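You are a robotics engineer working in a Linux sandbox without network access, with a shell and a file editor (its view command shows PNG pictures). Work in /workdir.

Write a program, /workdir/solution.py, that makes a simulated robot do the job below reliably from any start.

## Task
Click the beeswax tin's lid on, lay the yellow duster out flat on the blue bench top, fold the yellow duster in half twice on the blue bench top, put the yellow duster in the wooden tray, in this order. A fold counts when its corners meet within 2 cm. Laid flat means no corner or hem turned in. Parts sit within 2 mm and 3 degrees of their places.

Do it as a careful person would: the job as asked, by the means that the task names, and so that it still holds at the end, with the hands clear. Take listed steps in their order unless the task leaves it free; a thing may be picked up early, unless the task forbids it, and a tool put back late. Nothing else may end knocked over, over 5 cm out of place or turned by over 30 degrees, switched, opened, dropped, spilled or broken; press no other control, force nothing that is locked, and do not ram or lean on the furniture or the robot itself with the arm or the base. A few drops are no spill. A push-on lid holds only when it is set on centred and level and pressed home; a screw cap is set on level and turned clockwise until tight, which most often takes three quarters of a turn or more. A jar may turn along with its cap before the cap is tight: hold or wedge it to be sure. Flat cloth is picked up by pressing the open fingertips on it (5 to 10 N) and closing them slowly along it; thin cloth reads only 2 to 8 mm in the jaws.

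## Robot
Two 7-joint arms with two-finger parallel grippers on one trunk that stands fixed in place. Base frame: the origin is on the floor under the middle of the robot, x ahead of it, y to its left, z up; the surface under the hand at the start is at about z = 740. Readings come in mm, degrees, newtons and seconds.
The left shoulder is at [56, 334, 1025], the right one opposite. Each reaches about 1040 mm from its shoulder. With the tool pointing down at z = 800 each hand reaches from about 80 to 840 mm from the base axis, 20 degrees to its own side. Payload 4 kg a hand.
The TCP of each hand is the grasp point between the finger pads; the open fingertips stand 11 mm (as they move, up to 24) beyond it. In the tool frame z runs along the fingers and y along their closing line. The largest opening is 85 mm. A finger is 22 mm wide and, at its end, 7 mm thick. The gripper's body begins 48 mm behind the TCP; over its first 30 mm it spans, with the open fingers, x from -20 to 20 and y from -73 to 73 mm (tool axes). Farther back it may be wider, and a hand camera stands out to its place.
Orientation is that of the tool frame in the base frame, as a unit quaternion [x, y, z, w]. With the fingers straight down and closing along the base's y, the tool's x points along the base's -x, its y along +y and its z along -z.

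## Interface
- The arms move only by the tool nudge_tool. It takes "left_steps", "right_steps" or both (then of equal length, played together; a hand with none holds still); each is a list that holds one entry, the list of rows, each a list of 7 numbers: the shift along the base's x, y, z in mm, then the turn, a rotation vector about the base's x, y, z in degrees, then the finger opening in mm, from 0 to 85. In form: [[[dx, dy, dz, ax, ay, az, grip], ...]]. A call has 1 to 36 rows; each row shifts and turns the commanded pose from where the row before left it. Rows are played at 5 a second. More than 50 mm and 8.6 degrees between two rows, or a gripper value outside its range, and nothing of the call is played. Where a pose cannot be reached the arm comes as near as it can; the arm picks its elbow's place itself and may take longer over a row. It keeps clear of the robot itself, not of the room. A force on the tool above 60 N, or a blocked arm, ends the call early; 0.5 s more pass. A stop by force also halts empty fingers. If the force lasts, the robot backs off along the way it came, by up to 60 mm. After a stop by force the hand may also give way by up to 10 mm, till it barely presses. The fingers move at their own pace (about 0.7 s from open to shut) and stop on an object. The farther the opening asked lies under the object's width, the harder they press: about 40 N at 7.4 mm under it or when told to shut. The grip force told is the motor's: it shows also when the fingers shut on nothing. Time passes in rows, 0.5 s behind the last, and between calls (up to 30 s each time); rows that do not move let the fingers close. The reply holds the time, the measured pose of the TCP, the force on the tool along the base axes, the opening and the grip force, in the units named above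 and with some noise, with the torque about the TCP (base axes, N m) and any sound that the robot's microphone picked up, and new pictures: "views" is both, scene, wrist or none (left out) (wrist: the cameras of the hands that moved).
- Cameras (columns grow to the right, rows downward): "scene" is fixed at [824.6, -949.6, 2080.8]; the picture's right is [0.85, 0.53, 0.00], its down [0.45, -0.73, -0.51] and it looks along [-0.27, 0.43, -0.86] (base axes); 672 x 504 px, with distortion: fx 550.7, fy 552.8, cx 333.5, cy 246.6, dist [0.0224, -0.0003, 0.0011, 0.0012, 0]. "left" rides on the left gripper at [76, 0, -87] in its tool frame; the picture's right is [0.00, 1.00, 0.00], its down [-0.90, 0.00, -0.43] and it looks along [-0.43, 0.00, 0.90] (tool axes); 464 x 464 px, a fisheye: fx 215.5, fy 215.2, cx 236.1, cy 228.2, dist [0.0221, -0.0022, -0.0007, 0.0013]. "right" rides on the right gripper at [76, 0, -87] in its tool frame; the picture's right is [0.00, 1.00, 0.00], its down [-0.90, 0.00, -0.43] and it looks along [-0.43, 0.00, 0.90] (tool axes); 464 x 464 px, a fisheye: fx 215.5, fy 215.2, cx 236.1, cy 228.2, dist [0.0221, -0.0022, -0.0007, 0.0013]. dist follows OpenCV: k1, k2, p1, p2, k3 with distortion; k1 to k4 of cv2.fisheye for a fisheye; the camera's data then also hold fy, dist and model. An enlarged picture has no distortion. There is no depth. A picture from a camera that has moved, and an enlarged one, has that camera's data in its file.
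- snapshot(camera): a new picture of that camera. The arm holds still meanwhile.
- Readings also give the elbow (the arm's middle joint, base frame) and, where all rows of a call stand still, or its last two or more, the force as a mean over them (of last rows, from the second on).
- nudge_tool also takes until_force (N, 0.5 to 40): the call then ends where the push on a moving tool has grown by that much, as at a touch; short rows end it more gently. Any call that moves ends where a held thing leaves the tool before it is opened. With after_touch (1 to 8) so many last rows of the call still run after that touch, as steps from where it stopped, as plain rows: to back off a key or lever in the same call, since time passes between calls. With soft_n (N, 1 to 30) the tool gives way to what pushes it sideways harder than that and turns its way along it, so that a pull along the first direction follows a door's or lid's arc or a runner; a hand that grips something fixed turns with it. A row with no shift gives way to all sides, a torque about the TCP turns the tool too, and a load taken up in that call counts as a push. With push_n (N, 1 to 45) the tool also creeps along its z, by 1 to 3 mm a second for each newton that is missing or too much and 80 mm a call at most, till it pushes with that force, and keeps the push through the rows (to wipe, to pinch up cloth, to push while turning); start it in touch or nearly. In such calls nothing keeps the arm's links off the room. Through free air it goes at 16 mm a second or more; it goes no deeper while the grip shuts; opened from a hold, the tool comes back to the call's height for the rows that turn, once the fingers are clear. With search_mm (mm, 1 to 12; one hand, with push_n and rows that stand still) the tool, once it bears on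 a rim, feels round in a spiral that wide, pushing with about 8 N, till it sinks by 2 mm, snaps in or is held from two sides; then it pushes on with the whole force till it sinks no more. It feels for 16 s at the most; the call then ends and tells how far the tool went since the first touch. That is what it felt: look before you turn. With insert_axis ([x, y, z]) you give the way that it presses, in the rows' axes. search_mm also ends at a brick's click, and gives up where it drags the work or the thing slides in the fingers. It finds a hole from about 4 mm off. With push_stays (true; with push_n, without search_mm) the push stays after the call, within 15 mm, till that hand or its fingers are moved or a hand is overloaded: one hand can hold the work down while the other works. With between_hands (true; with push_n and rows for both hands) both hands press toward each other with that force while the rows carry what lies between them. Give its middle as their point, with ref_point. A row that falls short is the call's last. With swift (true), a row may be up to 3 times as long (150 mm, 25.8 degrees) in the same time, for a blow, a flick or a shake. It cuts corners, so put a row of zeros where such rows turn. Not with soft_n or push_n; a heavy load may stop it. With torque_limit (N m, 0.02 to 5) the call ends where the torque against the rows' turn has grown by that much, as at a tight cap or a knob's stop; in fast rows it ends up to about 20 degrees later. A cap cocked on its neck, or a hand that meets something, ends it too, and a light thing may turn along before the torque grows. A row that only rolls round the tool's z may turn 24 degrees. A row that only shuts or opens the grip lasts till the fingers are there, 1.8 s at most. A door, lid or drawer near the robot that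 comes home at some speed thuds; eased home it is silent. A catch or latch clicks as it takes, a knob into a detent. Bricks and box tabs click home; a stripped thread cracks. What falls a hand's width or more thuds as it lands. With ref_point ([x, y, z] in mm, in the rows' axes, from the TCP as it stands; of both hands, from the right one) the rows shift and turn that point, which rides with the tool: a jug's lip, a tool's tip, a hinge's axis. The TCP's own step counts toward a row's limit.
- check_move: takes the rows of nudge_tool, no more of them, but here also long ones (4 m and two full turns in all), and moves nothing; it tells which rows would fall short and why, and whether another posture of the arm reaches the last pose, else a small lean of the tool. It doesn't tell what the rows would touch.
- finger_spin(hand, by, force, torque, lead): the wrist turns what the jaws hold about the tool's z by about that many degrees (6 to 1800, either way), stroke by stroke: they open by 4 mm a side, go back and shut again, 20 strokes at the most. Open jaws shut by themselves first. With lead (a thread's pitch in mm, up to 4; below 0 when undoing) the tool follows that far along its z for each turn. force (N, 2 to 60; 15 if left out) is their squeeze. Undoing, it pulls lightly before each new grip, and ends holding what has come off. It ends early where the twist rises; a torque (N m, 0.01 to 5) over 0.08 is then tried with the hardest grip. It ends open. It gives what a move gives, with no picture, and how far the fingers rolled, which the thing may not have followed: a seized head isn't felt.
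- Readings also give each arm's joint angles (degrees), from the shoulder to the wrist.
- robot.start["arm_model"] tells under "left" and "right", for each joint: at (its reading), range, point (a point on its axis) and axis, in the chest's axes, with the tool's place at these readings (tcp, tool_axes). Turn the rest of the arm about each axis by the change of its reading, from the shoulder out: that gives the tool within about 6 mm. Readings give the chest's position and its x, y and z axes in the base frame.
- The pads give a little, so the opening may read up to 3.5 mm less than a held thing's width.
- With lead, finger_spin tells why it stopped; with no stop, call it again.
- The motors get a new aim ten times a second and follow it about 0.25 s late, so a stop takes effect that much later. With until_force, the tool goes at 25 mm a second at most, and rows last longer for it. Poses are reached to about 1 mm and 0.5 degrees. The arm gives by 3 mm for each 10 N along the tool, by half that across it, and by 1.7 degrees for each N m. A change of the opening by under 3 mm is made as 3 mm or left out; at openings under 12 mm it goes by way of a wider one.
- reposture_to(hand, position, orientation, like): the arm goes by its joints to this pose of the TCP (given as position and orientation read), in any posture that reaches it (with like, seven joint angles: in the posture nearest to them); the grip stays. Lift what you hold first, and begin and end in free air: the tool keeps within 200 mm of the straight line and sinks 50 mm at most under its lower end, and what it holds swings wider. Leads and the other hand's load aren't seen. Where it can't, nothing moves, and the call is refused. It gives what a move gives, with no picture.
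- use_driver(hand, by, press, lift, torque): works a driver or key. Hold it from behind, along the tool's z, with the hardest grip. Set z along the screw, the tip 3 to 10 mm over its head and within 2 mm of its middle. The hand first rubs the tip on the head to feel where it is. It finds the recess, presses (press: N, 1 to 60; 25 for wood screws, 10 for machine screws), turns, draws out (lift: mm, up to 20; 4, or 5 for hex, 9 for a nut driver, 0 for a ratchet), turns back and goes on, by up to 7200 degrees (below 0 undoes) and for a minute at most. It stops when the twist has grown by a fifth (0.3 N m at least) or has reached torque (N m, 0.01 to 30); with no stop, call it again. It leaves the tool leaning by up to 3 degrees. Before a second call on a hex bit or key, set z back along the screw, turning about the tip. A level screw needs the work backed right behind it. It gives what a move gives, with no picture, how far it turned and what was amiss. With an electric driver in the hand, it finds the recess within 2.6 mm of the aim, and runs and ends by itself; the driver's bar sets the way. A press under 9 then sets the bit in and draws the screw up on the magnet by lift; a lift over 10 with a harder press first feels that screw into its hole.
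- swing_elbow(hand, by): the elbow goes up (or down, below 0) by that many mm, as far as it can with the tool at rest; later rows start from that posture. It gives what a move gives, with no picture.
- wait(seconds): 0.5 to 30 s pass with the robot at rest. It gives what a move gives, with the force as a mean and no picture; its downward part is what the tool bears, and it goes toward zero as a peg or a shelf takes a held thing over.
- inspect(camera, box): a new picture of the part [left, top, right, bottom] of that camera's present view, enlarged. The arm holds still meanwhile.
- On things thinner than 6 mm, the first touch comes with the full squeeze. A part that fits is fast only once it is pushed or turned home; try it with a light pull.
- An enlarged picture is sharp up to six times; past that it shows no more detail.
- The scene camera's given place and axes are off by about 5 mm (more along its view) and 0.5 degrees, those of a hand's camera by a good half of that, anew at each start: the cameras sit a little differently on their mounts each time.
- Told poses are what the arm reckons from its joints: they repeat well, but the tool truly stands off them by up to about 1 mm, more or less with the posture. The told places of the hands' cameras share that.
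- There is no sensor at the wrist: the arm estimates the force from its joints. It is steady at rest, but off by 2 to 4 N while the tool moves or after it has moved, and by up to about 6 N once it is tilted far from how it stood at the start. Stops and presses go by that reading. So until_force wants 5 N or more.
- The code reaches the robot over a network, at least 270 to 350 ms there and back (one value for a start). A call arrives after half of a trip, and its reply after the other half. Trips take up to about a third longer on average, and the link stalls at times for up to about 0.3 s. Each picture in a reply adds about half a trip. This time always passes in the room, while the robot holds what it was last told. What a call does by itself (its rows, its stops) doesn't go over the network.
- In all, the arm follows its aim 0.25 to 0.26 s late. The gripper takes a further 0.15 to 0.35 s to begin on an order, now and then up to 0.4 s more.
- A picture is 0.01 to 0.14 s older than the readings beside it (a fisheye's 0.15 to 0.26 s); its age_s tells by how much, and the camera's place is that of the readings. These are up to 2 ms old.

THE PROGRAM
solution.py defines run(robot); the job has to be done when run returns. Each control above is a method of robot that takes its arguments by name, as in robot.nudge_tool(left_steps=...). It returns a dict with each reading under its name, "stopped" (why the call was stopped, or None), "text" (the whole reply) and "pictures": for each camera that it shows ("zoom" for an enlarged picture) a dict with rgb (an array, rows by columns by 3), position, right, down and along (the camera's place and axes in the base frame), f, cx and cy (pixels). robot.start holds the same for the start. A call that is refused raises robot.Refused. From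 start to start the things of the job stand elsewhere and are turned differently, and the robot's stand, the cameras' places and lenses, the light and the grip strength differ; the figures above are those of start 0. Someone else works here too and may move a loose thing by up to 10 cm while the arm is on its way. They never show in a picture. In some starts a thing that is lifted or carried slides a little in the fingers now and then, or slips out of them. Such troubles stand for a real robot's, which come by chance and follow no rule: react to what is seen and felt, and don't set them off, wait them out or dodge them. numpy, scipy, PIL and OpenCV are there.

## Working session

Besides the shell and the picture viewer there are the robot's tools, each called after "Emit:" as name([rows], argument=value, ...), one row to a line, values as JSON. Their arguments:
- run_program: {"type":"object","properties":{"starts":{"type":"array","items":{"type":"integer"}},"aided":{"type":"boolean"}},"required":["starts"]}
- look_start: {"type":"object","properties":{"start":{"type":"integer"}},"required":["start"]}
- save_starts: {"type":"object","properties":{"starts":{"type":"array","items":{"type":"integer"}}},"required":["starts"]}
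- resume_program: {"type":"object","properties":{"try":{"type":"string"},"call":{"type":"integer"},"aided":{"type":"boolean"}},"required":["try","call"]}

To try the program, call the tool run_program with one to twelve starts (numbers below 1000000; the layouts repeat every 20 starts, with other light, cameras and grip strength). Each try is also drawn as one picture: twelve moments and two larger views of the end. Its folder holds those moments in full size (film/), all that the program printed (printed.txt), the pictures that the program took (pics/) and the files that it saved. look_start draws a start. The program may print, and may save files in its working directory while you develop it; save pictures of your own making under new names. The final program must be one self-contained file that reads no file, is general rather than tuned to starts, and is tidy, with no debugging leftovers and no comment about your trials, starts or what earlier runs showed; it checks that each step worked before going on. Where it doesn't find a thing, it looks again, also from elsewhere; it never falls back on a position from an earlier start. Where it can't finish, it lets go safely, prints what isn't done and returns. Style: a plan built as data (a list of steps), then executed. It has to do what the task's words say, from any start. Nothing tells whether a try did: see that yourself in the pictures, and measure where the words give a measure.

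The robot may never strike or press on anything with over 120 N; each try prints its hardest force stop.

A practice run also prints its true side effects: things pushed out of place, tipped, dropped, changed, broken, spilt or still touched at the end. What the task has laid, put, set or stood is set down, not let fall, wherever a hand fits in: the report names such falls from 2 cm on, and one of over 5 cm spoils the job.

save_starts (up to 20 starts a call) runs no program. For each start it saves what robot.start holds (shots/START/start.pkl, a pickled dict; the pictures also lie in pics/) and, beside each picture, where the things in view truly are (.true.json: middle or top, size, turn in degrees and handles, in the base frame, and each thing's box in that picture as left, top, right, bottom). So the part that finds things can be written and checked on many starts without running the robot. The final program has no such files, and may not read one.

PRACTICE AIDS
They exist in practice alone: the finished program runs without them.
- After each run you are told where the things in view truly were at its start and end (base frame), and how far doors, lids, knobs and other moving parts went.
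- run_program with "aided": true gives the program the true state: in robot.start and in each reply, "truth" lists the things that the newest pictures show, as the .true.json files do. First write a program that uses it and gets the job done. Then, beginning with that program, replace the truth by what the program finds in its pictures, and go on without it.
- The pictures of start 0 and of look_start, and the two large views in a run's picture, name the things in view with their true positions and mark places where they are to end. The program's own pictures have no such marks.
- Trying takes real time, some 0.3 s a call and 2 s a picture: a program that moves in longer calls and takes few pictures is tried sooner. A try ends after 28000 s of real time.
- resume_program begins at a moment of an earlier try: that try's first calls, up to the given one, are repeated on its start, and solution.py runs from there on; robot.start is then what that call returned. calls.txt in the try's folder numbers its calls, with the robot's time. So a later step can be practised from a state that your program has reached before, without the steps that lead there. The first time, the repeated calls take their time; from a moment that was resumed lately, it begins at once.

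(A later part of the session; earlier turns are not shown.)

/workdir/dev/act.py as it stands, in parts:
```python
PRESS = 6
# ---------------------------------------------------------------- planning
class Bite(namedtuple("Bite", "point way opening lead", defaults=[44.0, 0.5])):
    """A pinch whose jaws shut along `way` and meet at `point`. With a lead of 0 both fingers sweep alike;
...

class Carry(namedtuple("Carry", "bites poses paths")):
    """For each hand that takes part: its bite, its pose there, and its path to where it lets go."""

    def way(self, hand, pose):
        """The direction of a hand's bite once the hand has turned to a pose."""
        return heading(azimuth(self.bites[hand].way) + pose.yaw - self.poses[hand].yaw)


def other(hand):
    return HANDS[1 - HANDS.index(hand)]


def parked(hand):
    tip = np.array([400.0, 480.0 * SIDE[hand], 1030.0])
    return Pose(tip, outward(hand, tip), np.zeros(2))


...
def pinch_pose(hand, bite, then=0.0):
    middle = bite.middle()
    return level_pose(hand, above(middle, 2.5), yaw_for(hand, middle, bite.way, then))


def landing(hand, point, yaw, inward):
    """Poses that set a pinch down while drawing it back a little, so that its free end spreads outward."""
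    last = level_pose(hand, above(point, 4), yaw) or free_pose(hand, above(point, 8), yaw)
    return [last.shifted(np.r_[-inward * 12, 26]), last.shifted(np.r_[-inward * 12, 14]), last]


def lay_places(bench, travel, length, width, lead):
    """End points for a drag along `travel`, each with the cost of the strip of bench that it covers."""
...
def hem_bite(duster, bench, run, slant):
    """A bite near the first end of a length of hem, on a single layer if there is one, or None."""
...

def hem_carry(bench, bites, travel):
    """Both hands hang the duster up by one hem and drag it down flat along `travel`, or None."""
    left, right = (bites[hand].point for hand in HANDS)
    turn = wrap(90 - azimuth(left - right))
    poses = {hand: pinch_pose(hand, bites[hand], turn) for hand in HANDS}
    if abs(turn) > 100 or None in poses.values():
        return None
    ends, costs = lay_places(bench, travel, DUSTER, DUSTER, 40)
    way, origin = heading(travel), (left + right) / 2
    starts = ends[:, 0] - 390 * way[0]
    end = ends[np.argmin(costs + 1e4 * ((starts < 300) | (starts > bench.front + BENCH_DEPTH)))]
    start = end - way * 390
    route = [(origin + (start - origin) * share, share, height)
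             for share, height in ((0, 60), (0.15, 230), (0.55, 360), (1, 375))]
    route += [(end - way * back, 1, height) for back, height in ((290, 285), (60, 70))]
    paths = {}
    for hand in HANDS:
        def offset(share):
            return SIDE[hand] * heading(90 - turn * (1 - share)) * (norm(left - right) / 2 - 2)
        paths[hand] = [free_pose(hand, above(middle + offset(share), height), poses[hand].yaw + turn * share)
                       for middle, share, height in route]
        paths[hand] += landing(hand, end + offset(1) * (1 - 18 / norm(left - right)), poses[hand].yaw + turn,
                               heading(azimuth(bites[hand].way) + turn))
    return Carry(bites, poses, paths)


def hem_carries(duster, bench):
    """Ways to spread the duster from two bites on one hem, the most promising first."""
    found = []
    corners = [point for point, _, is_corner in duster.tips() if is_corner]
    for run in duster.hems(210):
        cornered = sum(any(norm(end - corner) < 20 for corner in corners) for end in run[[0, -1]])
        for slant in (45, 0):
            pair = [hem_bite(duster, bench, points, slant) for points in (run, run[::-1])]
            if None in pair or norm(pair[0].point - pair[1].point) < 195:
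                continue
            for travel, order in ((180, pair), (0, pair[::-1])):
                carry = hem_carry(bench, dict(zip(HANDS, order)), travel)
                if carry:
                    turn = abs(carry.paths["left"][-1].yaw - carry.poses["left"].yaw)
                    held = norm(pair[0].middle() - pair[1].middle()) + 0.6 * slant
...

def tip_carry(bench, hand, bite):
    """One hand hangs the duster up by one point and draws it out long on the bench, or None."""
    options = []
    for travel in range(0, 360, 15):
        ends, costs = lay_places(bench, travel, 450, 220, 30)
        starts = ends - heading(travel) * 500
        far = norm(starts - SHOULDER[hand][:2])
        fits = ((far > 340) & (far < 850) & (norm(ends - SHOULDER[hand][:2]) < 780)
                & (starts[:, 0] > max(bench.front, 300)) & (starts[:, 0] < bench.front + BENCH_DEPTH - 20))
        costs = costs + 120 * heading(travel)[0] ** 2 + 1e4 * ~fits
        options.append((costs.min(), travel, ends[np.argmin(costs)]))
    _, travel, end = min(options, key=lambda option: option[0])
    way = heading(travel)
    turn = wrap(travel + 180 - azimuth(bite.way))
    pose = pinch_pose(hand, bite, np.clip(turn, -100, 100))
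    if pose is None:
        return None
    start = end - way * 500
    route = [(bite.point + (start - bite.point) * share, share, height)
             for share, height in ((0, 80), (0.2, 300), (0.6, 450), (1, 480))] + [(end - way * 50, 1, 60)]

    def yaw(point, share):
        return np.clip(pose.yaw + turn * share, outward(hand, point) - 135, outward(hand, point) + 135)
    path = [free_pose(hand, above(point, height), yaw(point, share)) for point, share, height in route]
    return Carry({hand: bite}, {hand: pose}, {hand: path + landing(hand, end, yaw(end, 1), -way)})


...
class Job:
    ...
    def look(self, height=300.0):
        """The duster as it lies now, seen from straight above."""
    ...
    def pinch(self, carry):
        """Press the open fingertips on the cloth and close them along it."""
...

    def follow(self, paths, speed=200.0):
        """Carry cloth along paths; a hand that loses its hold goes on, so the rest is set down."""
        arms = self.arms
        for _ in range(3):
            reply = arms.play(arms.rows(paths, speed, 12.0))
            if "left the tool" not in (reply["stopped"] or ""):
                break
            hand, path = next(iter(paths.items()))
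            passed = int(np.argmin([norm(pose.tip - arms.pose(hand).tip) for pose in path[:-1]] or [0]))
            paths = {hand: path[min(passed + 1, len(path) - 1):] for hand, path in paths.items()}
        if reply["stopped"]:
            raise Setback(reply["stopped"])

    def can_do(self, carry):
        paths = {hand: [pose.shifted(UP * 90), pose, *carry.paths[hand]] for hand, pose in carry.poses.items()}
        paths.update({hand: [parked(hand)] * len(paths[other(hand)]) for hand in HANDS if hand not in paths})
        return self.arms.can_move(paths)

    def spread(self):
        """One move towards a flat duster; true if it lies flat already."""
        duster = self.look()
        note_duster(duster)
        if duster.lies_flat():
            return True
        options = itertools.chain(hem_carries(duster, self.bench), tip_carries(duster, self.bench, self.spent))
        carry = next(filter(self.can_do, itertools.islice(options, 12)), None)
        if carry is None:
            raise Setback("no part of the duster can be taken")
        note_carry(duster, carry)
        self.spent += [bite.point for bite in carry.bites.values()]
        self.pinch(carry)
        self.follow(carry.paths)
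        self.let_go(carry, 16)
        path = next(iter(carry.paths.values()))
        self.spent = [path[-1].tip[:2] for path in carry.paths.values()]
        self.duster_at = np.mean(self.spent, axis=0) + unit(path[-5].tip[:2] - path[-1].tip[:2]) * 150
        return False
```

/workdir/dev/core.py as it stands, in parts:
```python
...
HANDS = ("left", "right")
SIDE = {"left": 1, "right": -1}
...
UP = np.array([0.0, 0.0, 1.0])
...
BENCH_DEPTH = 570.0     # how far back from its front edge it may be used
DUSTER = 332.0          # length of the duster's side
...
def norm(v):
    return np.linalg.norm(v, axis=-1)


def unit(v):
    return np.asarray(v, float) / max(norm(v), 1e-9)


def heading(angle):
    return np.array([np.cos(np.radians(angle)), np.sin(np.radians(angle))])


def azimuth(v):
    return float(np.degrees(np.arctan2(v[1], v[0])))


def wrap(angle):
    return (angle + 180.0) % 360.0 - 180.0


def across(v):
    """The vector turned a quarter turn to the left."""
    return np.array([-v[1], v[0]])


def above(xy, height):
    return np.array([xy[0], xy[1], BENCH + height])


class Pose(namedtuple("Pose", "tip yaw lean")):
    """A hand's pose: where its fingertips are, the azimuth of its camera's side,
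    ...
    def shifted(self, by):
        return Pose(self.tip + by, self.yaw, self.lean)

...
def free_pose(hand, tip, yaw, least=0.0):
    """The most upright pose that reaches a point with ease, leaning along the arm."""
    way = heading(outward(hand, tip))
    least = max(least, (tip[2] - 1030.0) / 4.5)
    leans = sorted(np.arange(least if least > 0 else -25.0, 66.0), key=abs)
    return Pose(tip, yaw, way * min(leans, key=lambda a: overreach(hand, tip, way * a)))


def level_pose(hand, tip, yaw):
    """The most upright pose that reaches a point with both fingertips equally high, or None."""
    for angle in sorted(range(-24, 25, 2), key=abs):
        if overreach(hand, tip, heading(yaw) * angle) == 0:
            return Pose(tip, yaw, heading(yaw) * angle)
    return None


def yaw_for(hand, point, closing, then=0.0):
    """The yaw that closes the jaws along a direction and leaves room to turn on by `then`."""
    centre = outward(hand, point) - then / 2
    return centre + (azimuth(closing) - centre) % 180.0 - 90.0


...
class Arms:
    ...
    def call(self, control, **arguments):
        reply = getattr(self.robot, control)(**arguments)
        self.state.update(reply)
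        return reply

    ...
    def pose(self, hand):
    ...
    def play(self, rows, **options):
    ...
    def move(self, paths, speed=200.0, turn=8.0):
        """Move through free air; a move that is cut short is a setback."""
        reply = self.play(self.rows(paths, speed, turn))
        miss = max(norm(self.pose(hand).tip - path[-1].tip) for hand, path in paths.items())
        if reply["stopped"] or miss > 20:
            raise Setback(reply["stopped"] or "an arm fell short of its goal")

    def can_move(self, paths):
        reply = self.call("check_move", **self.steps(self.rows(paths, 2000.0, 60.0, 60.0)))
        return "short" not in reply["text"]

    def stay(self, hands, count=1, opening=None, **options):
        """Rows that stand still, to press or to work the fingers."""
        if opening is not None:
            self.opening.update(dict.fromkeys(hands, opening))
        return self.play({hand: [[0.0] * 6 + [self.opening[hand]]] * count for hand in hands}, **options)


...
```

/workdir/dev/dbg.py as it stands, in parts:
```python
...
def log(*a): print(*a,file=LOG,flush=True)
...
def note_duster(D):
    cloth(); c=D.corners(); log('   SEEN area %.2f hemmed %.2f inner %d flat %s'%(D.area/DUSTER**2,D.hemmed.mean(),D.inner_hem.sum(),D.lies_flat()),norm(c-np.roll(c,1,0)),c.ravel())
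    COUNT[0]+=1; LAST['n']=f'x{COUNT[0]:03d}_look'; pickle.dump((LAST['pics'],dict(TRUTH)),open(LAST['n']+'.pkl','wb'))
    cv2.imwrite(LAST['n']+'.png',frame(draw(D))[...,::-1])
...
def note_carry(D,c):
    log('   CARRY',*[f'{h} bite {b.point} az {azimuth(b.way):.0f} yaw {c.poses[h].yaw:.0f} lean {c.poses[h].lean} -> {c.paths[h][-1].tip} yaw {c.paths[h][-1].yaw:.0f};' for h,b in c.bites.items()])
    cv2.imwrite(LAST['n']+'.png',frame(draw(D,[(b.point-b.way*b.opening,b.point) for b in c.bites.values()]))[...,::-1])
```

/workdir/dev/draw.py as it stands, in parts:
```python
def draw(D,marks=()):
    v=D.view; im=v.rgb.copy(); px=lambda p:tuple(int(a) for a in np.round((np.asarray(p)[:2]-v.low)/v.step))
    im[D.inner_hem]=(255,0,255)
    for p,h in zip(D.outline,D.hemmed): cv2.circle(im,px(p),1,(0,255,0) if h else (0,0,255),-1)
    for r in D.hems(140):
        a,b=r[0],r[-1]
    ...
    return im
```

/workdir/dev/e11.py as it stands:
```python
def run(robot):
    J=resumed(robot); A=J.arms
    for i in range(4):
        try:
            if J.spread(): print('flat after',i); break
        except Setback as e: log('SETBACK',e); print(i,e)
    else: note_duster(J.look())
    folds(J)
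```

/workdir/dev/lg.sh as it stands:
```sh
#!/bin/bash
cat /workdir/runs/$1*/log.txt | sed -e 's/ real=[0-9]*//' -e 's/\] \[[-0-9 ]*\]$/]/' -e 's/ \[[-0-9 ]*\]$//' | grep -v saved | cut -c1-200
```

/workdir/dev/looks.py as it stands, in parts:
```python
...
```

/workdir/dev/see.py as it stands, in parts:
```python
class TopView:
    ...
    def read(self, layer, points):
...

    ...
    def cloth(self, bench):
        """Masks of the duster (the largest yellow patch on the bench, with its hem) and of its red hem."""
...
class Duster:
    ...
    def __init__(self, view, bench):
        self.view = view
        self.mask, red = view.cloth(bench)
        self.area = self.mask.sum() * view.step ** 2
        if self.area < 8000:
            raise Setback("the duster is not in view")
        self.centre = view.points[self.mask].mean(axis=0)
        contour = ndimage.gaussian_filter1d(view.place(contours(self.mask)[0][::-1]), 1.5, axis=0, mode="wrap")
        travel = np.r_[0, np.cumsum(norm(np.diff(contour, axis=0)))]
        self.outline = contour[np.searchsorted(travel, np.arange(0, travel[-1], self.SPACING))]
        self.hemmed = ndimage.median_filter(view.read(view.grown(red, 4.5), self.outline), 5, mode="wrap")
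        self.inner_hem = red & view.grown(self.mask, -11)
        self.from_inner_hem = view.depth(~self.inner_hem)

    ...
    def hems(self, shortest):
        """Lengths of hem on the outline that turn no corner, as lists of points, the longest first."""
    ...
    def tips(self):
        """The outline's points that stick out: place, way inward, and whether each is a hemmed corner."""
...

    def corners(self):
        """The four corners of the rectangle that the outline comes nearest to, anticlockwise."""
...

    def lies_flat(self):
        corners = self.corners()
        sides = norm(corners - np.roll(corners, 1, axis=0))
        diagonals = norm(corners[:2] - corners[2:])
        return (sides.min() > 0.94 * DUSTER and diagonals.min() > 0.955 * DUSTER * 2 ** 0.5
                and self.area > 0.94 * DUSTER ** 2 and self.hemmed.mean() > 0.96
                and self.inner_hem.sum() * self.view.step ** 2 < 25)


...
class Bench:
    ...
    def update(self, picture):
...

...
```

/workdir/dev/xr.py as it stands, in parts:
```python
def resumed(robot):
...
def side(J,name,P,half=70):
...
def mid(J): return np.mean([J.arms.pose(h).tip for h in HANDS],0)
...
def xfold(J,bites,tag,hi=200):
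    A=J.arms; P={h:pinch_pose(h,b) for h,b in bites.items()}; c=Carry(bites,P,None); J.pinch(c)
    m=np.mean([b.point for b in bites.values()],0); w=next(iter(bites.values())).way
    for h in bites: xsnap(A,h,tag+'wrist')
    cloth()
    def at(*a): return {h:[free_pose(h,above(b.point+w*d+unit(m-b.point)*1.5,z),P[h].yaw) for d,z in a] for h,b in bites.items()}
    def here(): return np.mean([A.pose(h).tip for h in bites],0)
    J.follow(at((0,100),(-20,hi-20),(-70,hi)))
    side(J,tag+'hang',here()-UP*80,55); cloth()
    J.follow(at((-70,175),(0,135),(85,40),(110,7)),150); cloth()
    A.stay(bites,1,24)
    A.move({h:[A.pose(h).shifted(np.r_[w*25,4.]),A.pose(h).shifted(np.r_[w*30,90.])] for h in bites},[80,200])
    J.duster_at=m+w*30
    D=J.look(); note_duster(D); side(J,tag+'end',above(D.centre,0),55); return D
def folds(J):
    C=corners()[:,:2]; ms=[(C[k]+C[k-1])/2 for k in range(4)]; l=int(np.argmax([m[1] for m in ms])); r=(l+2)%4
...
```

View /workdir/dev/s.png

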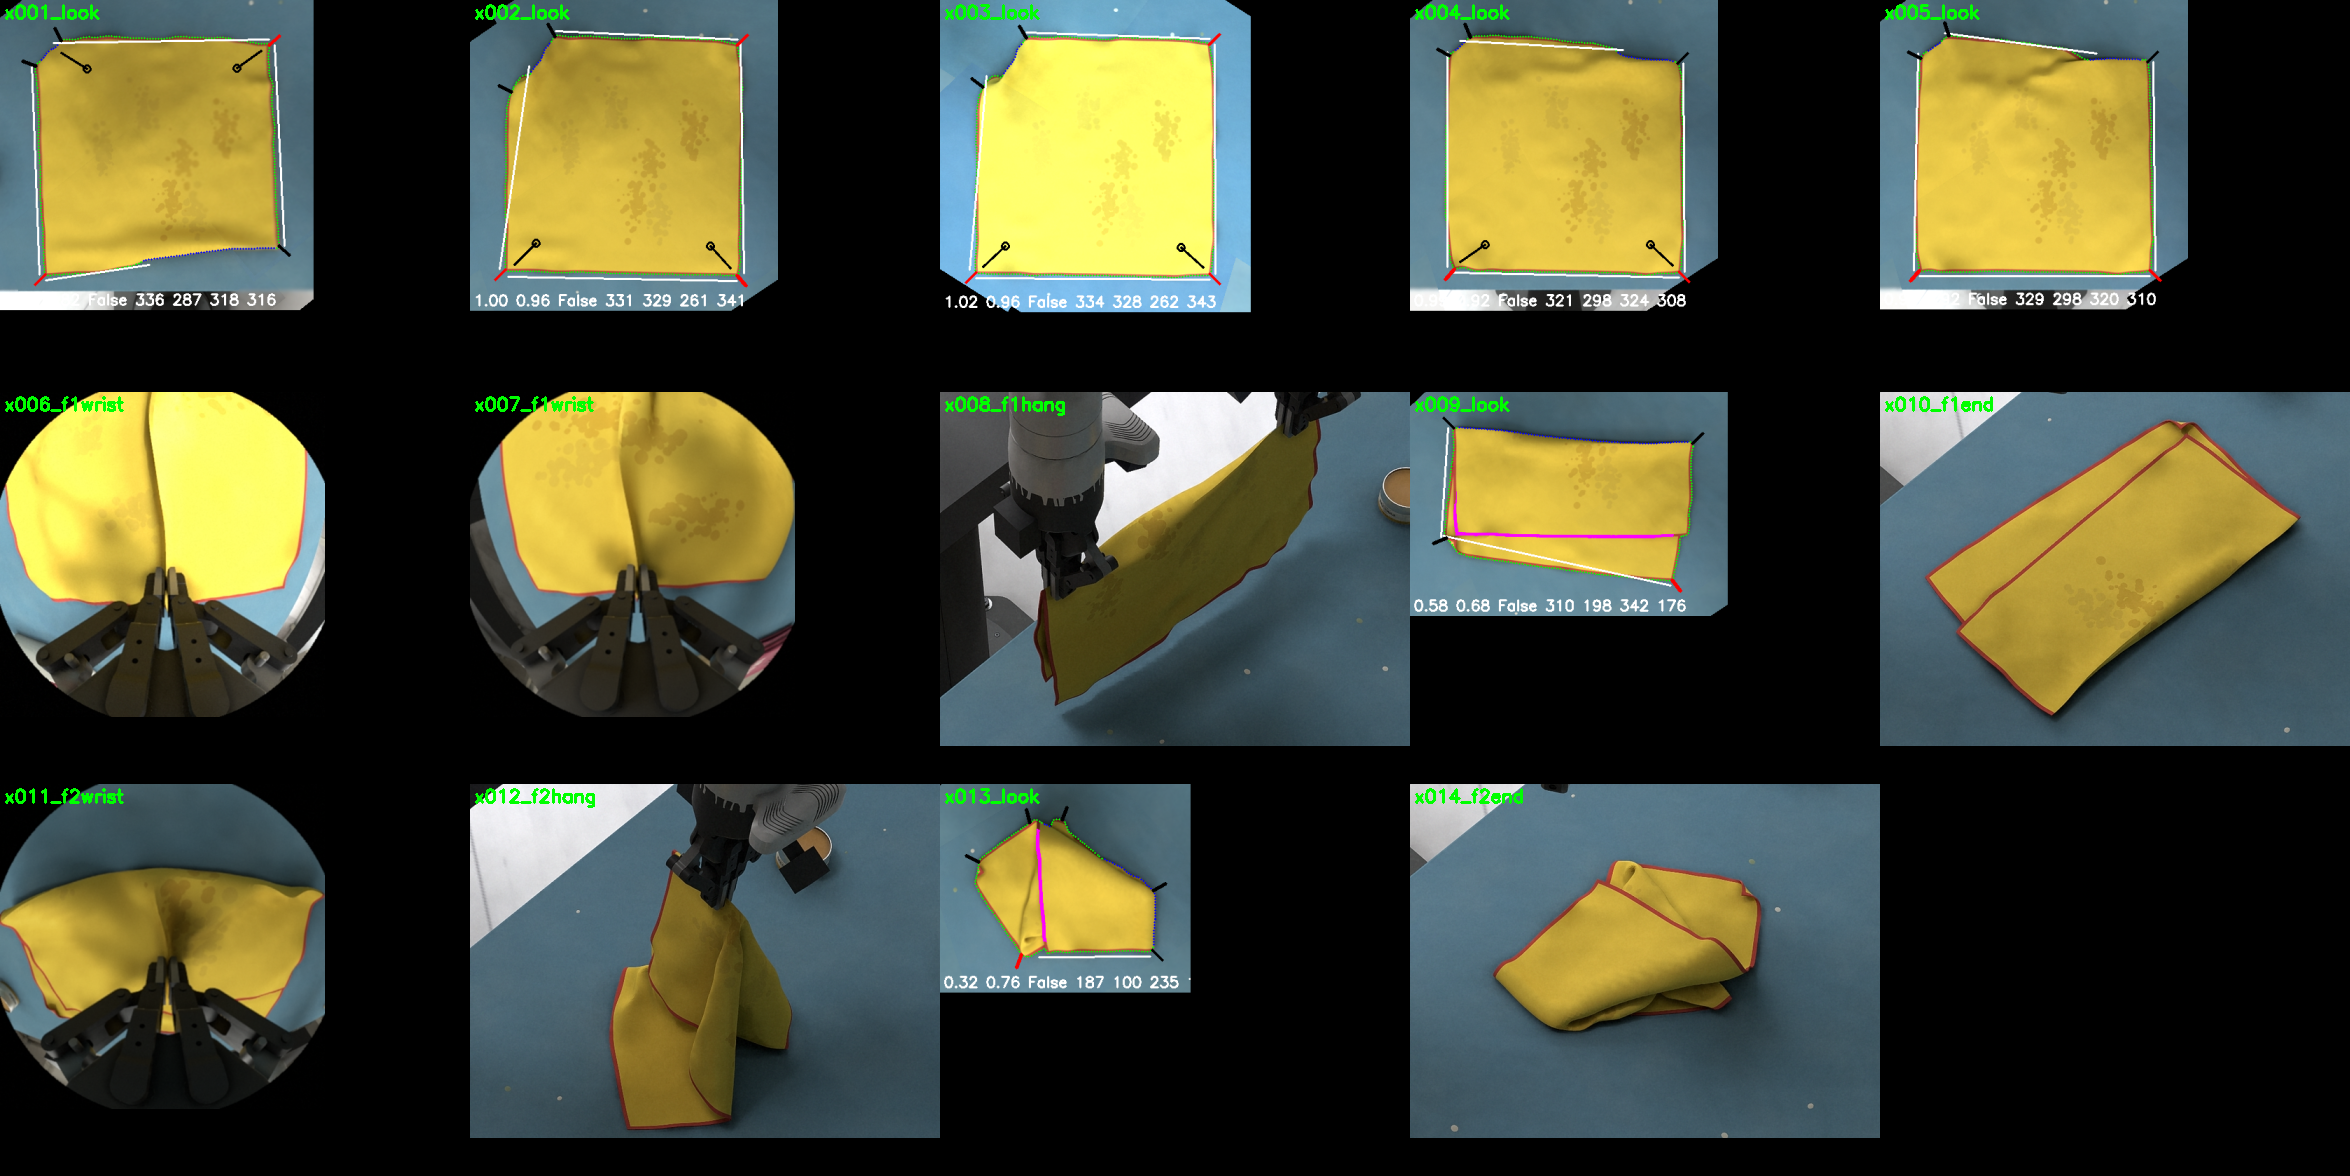

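```bash
cd /workdir/dev
cat >> xr.py <<'E'
def xtruth(J): J.arms.call('snapshot',camera='scene'); cloth()
def rub(J,moves,f,opening=0.,broad=True,n=8):
    A=J.arms; A.opening.update({h:opening for h in moves})
    P={h:level_pose(h,above(p,3),yaw_for(h,p,d if broad else across(d))) for h,(p,d) in moves.items()}
    A.move({h:[p.shifted(UP*60),p.shifted(UP*15),p] for h,p in P.items()},[300,200,60],16)
    A.stay(moves,5,push_n=f)
    A.play({h:[[*(np.array(d)/n),0,0,0,0,opening]]*n for h,(p,d) in moves.items()},push_n=f)
    A.move({h:[A.pose(h).shifted(UP*60)] for h in moves}); xtruth(J)
E
cat > e12.py <<'E'
def run(robot):
    J=resumed(robot); A=J.arms; cloth()
    rub(J,{'left':(np.array([668.,170]),np.array([-35.,-35])),'right':(np.array([404.,-122]),np.array([60.,0]))},5)
    note_duster(J.look())
    C=corners()[:,:2]
    D=J.look()
    pl=D.outline[np.argmax(D.outline@[1,1])]-[6,6]
    rub(J,{'left':(pl,np.array([-35.,-35]))},12)
    note_duster(J.look())
E
sed -i 's/    C=corners()\[:,:2\]\n    D=J.look()//' e12.py
python3 - <<'E'
s=open('/workdir/dev/e12.py').read().replace("    note_duster(J.look())\n    C=corners()[:,:2]\n    D=J.look()\n","    D=J.look(); note_duster(D)\n")
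open('/workdir/dev/e12.py','w').write(s)
E
./mk.sh core.py see.py act.py draw.py dbg.py xr.py e12.py
```

```text
(no output)
```

Emit:
resume_program(try="runs/012_start7", call=58, aided=true)

```text
start 7: the program ran to its end; ended at 166 s after 25 calls; force stops 0; side effects: none; picture: runs/016_start7/film.png
truly, at the start (base frame, mm): beeswax tin middle [493.0, 283.0, 754.0], turned -9.0 degrees; beeswax lid middle [410.0, 443.0, 745.0], turned 58.0 degrees; yellow duster middle [425.0, -65.0, 759.0], its own corners [[462.0, -10.0, 741.0], [544.0, -85.0, 741.0], [397.0, -27.0, 789.0], [397.0, 20.0, 741.0]], 22% lying open; blue bench top top [628.0, -10.0, 740.0], turned -90.0 degrees; duster tray top [491.0, -460.0, 745.0], turned -91.0 degrees; pink t-shirt middle [798.0, 425.0, 776.0], its own corners (two of the hem, then the upper outer ends) [[728.0, 423.0, 746.0], [789.0, 424.0, 746.0], [828.0, 329.0, 745.0], [741.0, 506.0, 749.0]], the middle of its top edge [883.0, 427.0, 747.0], 19% lying open; wash basket middle [793.0, 420.0, 777.0], turned -90.0 degrees
truly, at the end (base frame, mm): beeswax tin middle [493.0, 283.0, 754.0], turned -9.0 degrees; beeswax lid middle [410.0, 443.0, 745.0], turned 58.0 degrees; yellow duster middle [531.0, 22.0, 744.0], its own corners [[683.0, -135.0, 741.0], [482.0, -134.0, 742.0], [346.0, 167.0, 741.0], [631.0, 138.0, 741.0]], 82% lying open; blue bench top top [628.0, -10.0, 740.0], turned -90.0 degrees; duster tray top [491.0, -460.0, 745.0], turned -91.0 degrees; wooden tray middle [491.0, -460.0, 755.0], turned -91.0 degrees
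```

```bash
cd /workdir/dev; ./lg.sh 016 | grep -vE '^\[(look|let_go|resumed)' | cut -c1-150; H=220 python3 looks.py 016 2 700 7:
```

```text
   cloth [[682, -134, 741], [419, -138, 741], [351, 187, 741], [656, 163, 741]] 763.0 0.94
[rub] t=137.0 #4 l:[667.3, 171.0, 766.4] F[0.6, -1.2, 2.0] g0.0/16.8 r:[404.2, -121.9, 766.4] F[-0.5, -1.1, 1.0] g0.0/15.5
[rub] t=138.8 #5 l:[667.4, 171.0, 766.1] F[-0.6, -0.6, 5.6] g0.0/16.7 r:[404.3, -121.8, 766.1] F[-0.9, -1.7, 4.6] g0.0/15.2
[rub] t=141.3 #6 l:[632.9, 136.8, 766.2] F[1.9, -0.4, 6.5] g0.0/16.9 r:[463.5, -121.1, 766.0] F[-2.4, -0.7, 4.1] g0.0/15.6
[rub] t=142.6 #7 l:[632.0, 136.4, 823.6] F[-0.9, -1.7, 0.9] g0.0/17.2 r:[463.9, -121.7, 823.5] F[-0.8, 0.4, -1.9] g0.0/15.4
   cloth [[683, -135, 741], [482, -134, 742], [346, 167, 741], [645, 152, 741]] 766.0 0.84
   cloth [[683, -135, 741], [482, -134, 742], [346, 167, 741], [645, 152, 741]] 766.0 0.84
   SEEN area 0.87 hemmed 0.82 inner 0 flat False [333.3 229.3 324.  297.5] [ 458.5 -147.4  687.2 -132.   649.4  189.7  352.7  168.6]
[rub] t=153.4 #15 l:[643.0, 185.2, 766.3] F[-0.3, -0.6, -0.3] g0.0/16.8 r:[424.8, -38.5, 1062.8] F[-0.4, -0.6, -1.1] g84.9/0.1
[rub] t=155.4 #16 l:[644.6, 184.2, 765.6] F[-1.1, -0.3, 12.7] g0.0/17.0 r:[424.5, -38.6, 1062.9] F[-0.4, -0.6, -1.0] g84.9/0.1
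[rub] t=157.8 #17 l:[611.8, 150.6, 765.5] F[3.2, 0.0, 9.7] g0.0/16.8 r:[424.6, -38.5, 1062.9] F[-0.5, -0.6, -1.1] g84.9/0.0
[rub] t=159.1 #18 l:[607.7, 149.4, 817.5] F[1.1, -1.0, 0.0] g0.0/16.8 r:[424.8, -38.5, 1062.8] F[-0.5, -0.4, -1.0] g84.9/0.0
   cloth [[683, -135, 741], [482, -134, 742], [346, 167, 741], [631, 138, 741]] 766.0 0.82
   cloth [[683, -135, 741], [482, -134, 742], [346, 167, 741], [631, 138, 741]] 766.0 0.82
   SEEN area 0.87 hemmed 0.82 inner 0 flat False [336.4 232.3 311.6 289.7] [ 456.6 -150.6  688.2 -132.6  637.3  174.8  347.7  167.6]
```

View /workdir/dev/s.png

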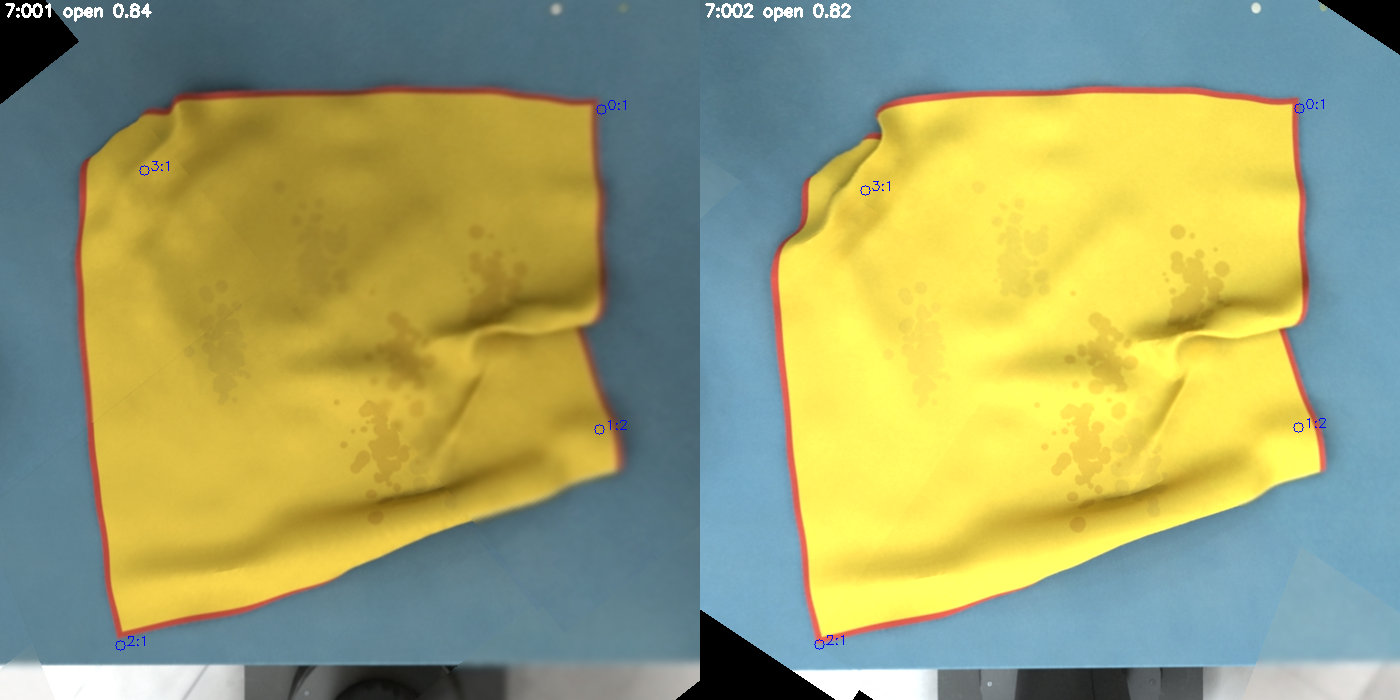

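```bash
cd /workdir/dev
python3 - <<'E'
s=open('act.py').read()
a=s.index('def hem_carry'); b=s.index('def tip_carry(')
s=s[:a]+'''def hem_carry(bench, bites, travel):
    """Both hands hang the duster up by one hem and drag it down flat along `travel`, or None.
    If the hem is laid towards the side where the cloth was, the duster turns over."""
    left, right = (bites[hand].point for hand in HANDS)
    turn = wrap(90 - azimuth(left - right))
    way, origin = heading(travel), (left + right) / 2
    slants = {hand: wrap(azimuth(bites[hand].way) + turn - travel) for hand in HANDS}
    over = abs(slants["left"]) < 90
    turns = {hand: turn - 2 * slants[hand] * over for hand in HANDS}
    poses = {hand: pinch_pose(hand, bites[hand], turns[hand]) for hand in HANDS}
    if abs(turn) > 100 or None in poses.values():
        return None
    ends, costs = lay_places(bench, travel, DUSTER, DUSTER, 40)
    limit = max(bench.front - 40, 300) if way[0] > 0 else min(bench.front + BENCH_DEPTH, 900)
    lengths = np.minimum((ends[:, 0] - limit) * way[0], 480)
    best = np.argmin(costs + 0.2 * (480 - lengths) + 1e4 * (lengths < 380))
    end, length = ends[best], lengths[best]
    start = end - way * length
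    route = [(origin + (start - origin) * share, share, height)
             for share, height in ((0, 60), (0.15, 230), (0.55, 360), (1, 360), (1, 335))]
    route += [(end - way * back, 1, height) for back, height in ((290, 265), (60, 70))]
    paths = {}
    for hand in HANDS:
        def offset(share, slack=2):
            return SIDE[hand] * heading(90 - turn * (1 - share)) * (norm(left - right) / 2 - slack)
        paths[hand] = [free_pose(hand, above(middle + offset(share), height), poses[hand].yaw + turns[hand] * share)
                       for middle, share, height in route]
        yaw = poses[hand].yaw + turns[hand]
        if over:
            paths[hand] += landing(hand, end + offset(1, 4), yaw, way)
        else:
            paths[hand] += landing(hand, end + offset(1, 11), yaw, heading(azimuth(bites[hand].way) + turn))
    return Carry(bites, poses, paths, over)


def hem_carries(duster, bench, over):
    """Ways to spread the duster from two bites on one hem, the most promising first."""
    found = []
    corners = [point for point, _, is_corner in duster.tips() if is_corner]
    for run in duster.hems(210):
        cornered = sum(any(norm(end - corner) < 20 for corner in corners) for end in run[[0, -1]])
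        for slant in (45, 0):
            pair = [hem_bite(duster, bench, points, slant) for points in (run, run[::-1])]
            if None in pair or norm(pair[0].point - pair[1].point) < 195:
                continue
            for travel, order in itertools.product((180, 0), (pair, pair[::-1])):
                carry = hem_carry(bench, dict(zip(HANDS, order)), travel)
                if carry and carry.over == over:
                    turn = abs(wrap(90 - azimuth(order[0].point - order[1].point)))
                    held = norm(pair[0].middle() - pair[1].middle()) + 0.6 * slant
                    found.append((held + 40 * cornered - 0.4 * turn + 0.1 * travel, carry))
    return [carry for _, carry in sorted(found, key=lambda entry: -entry[0])]


'''+s[b:]
s=s.replace('namedtuple("Carry", "bites poses paths")','namedtuple("Carry", "bites poses paths over", defaults=[False])')
s=s.replace("hem_carries(duster, self.bench)","hem_carries(duster, self.bench, False)")
s=s.replace('''    def follow(self''','''    def slip_off(self, carry):
        """Open the fingers just over the bench, and tip the cloth that stood between them forward."""
        arms = self.arms
        arms.stay(carry.bites, 1, 44.0)
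        paths = {}
        for hand in carry.bites:
            pose = arms.pose(hand)
            ahead = pose.shifted(np.r_[carry.way(hand, pose) * 45, 0.0])
            paths[hand] = [ahead, free_pose(hand, ahead.tip + UP * 90, ahead.yaw)]
        arms.move(paths, [100, 200])

    def sweep(self, start, end):
        """Push shut fingertips along just above one layer of cloth, to turn out what lies on it."""
        arms = self.arms
        hand = "left" if end[1] > 0 else "right"
        arms.opening[hand] = 0.0
        pose = free_pose(hand, above(start, 4), yaw_for(hand, start, end - start))
        pose = level_pose(hand, pose.tip, pose.yaw) or pose
        arms.move({hand: [pose.shifted(UP * 70), pose.shifted(UP * 15), pose], other(hand): [parked(other(hand))] * 3},
                  [300, 200, 60], 16)
        arms.stay([hand], 5, push_n=5)
        arms.play({hand: [[0, 0, 1.2, 0, 0, 0, 0]]})
        there = arms.pose(hand).shifted(np.r_[end - start, 0.0])
        arms.move({hand: [there]}, 100)
        arms.move({hand: [free_pose(hand, there.tip + UP * 70, there.yaw)]})

    def follow(self''')
s=s.replace("PRESS = 6","PRESS = 8")
open('act.py','w').write(s)
s=open('see.py').read()
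s=s.replace("self.mask, red = view.cloth(bench)","self.mask, red = view.cloth(bench)\n        self.red = red")
s=s.replace('''    def lies_flat(self):''','''    def flaps(self):
        """Hem that lies turned in on top: for each piece, its innermost point and the edge next to that."""
        depth = self.view.depth(self.mask) * self.red
        labels, count = ndimage.label(depth > 10)
        found = []
        for label in range(1, count + 1):
            if (labels == label).sum() * self.view.step ** 2 > 15:
                tip = self.view.points[ndimage.maximum_position(depth, labels, label)]
                found.append((tip, self.outline[np.argmin(norm(self.outline - tip))]))
        return found

    def lies_flat(self):''')
open('see.py','w').write(s)
E
cat >> xr.py <<'E'
def xfold1(J,theta):
    A=J.arms; C=corners()[:,:2]; ms=[(C[k]+C[k-1])/2 for k in range(4)]; l=int(np.argmax([m[1] for m in ms])); r=(l+2)%4
    w=across(unit(ms[r]-ms[l])); w=-w*np.sign(w[0])
    bites={'left':Bite(ms[l]+unit(ms[r]-ms[l])*15-w*2,w,44.,0.),'right':Bite(ms[r]+unit(ms[l]-ms[r])*15-w*2,w,44.,0.)}
    a,b=bites['left'].point,bites['right'].point; turn=wrap(90+theta-azimuth(a-b))
    P={h:pinch_pose(h,bt,turn) for h,bt in bites.items()}; c=Carry(bites,P,None); J.pinch(c); xtruth(J)
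    m=(a+b)/2; w2=heading(azimuth(w)+turn); end=np.array([590.,0])+w2*80
    def at(*q): return {h:[free_pose(h,above(p+SIDE[h]*heading(azimuth(a-b)+turn*s)*(norm(a-b)/2-1.5),z),P[h].yaw+turn*s) for p,s,z in q] for h in HANDS}
    paths=at((m,0,100),(m,0,200),((m+end-w2*260)/2,0.5,210),(end-w2*260,1,195),(end-w2*130,1,140),(end-w2*25,1,40),(end,1,7))
    log('   can',A.can_move(paths))
    J.follow({h:p[:4] for h,p in paths.items()}); side(J,'f1hang',mid(J)-UP*80,60); cloth()
    J.follow({h:p[4:] for h,p in paths.items()},150)
    A.stay(bites,1,24)
    A.move({h:[A.pose(h).shifted(np.r_[w2*25,4.]),A.pose(h).shifted(np.r_[w2*30,90.])] for h in bites},[80,200])
    J.duster_at=end-w2*70; D=J.look(); note_duster(D)
    C=corners()[:,:2]; log('   MISMATCH1',C[l]-C[l-1],C[r]-C[r-1]); return D,l,r
def xfold2(J,D,l,r,lean=22,inset=(16,16)):
    A=J.arms; C=corners()[:,:2]; L=(C[l]+C[l-1])/2; R=(C[r]+C[r-1])/2
    u=unit(L-R); n=across(u)*np.sign(across(u)@(D.centre-L)); o=(L+R)/2
    near=D.outline[abs((D.outline-o)@u)<15]; wide=((near-o)@n).max(); inner=max((C-o)@n)
    pts=sorted([o+n*(inner+inset[0]),o+n*(wide-inset[1])],key=lambda p:-p[1]); w=u*np.sign(u[0])*np.sign(590-o[0]+1)
    bites={h:Bite(p,w,44.,0.) for h,p in zip(HANDS,pts)}; m=np.mean(pts,0)
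    P={h:Pose(above(b.point,2.5+11*np.sin(np.radians(lean))),yaw_for(h,b.point,w),unit(m-b.point)*lean) for h,b in bites.items()}
    def at(*q): return {h:[P[h].shifted(np.r_[w*d,z]) for d,z in q] for h in HANDS}
    paths=at((0,100),(-20,190),(-120,190),(-20,140),(85,40),(110,7))
    log('   can',A.can_move({h:[P[h].shifted(UP*90),P[h]]+paths[h] for h in HANDS}),'open edge at',o,'wide',wide)
    c=Carry(bites,P,None); J.pinch(c); side(J,'f2pinch',mid(J),40); cloth()
    J.follow({h:p[:3] for h,p in paths.items()}); side(J,'f2hang',mid(J)-UP*80,45); cloth()
    J.follow({h:p[3:] for h,p in paths.items()},150)
    A.stay(bites,1,28)
    A.move({h:[A.pose(h).shifted(np.r_[w*25,4.]),A.pose(h).shifted(np.r_[w*30,90.])] for h in bites},[80,200])
    J.duster_at=m+w*30; D=J.look(); note_duster(D); side(J,'f2end',above(D.centre,0),35)
    C=corners(); log('   MISMATCH2',max(norm(a-b) for a in C for b in C)); return D
def sweeps(J,n=4):
    for k in range(n):
        D=J.look(); note_duster(D); fl=D.flaps(); log('   flaps',fl)
        if not fl: break
        for tip,edge in fl:
            w=unit(edge-tip); J.sweep(tip-w*22,edge+w*(norm(edge-tip)+25))
    return D
E
cat > e13.py <<'E'
def run(robot):
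    J=resumed(robot); A=J.arms
    D=J.look(); note_duster(D)
    c=[c for c in hem_carries(D,J.bench,True) if min(b.point[0] for b in c.bites.values())>560][0]
    note_carry(D,c); log('   can',J.can_do(c)); J.pinch(c)
    J.follow({h:p[:5] for h,p in c.paths.items()}); side(J,'hang',mid(J)-UP*160); cloth()
    J.follow({h:p[5:] for h,p in c.paths.items()})
    J.slip_off(c)
    J.duster_at=mid(J)[:2]+[170,0]
    sweeps(J)
    D,l,r=xfold1(J,-70)
    xfold2(J,D,l,r)
E
./mk.sh core.py see.py act.py draw.py dbg.py xr.py e13.py
```

```text
(no output)
```

Emit:
resume_program(try="runs/012_start7", call=58, aided=true)

```text
start 7: the program crashed; ended at 232 s after 62 calls; force stops 1, the hardest at 60 N; side effects: duster on the floor; beeswax tin is still touched; picture: runs/017_start7/film.png
truly, at the start (base frame, mm): beeswax tin middle [493.0, 283.0, 754.0], turned -9.0 degrees; beeswax lid middle [410.0, 443.0, 745.0], turned 58.0 degrees; yellow duster middle [425.0, -65.0, 759.0], its own corners [[462.0, -10.0, 741.0], [544.0, -85.0, 741.0], [397.0, -27.0, 789.0], [397.0, 20.0, 741.0]], 22% lying open; blue bench top top [628.0, -10.0, 740.0], turned -90.0 degrees; duster tray top [491.0, -460.0, 745.0], turned -91.0 degrees; pink t-shirt middle [798.0, 425.0, 776.0], its own corners (two of the hem, then the upper outer ends) [[728.0, 423.0, 746.0], [789.0, 424.0, 746.0], [828.0, 329.0, 745.0], [741.0, 506.0, 749.0]], the middle of its top edge [883.0, 427.0, 747.0], 19% lying open; wash basket middle [793.0, 420.0, 777.0], turned -90.0 degrees
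truly, at the end (base frame, mm): beeswax tin middle [511.0, 309.0, 754.0], turned 28.0 degrees; beeswax lid middle [410.0, 443.0, 745.0], turned 58.0 degrees; yellow duster middle [297.0, 238.0, 12.0], its own corners [[275.0, 337.0, 1.0], [374.0, 71.0, 3.0], [197.0, 91.0, 1.0], [265.0, 374.0, 5.0]], 41% lying open; blue bench top top [628.0, -10.0, 740.0], turned -90.0 degrees; duster tray top [491.0, -460.0, 745.0], turned -91.0 degrees; wash basket middle [793.0, 420.0, 777.0], turned -90.0 degrees; pink t-shirt middle [798.0, 425.0, 776.0], its own corners (two of the hem, then the upper outer ends) [[728.0, 423.0, 746.0], [789.0, 424.0, 746.0], [828.0, 329.0, 745.0], [741.0, 506.0, 749.0]], the middle of its top edge [883.0, 427.0, 747.0], 19% lying open; wooden tray middle [491.0, -460.0, 755.0], turned -91.0 degrees
Traceback (most recent call last):
  File "solution.py", line 880, in run
    sweeps(J)
    ~~~~~~^^^
  File "solution.py", line 869, in sweeps
    w=unit(edge-tip); J.sweep(tip-w*22,edge+w*(norm(edge-tip)+25))
                      ~~~~~~~^^^^^^^^^^^^^^^^^^^^^^^^^^^^^^^^^^^^^
  File "solution.py", line 675, in sweep
    arms.move({hand: [pose.shifted(UP * 70), pose.shifted(UP * 15), pose], other(hand): [parked(other(hand))] * 3},
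    ~~~~~~~~~^^^^^^^^^^^^^^^^^^^^^^^^^^^^^^^^^^^^^^^^^^^^^^^^^^^^^^^^^^^^^^^^^^^^^^^^^^^^^^^^^^^^^^^^^^^^^^^^^^^^^^
  File "solution.py", line 183, in move
    raise Setback(reply["stopped"] or "an arm fell short of its goal")
<run_path>.Setback: stopped in row 6 (left hand): the force on the tool passed its limit at 60 N (the readings are from after the stop); the commanded pose is now the measured one
```

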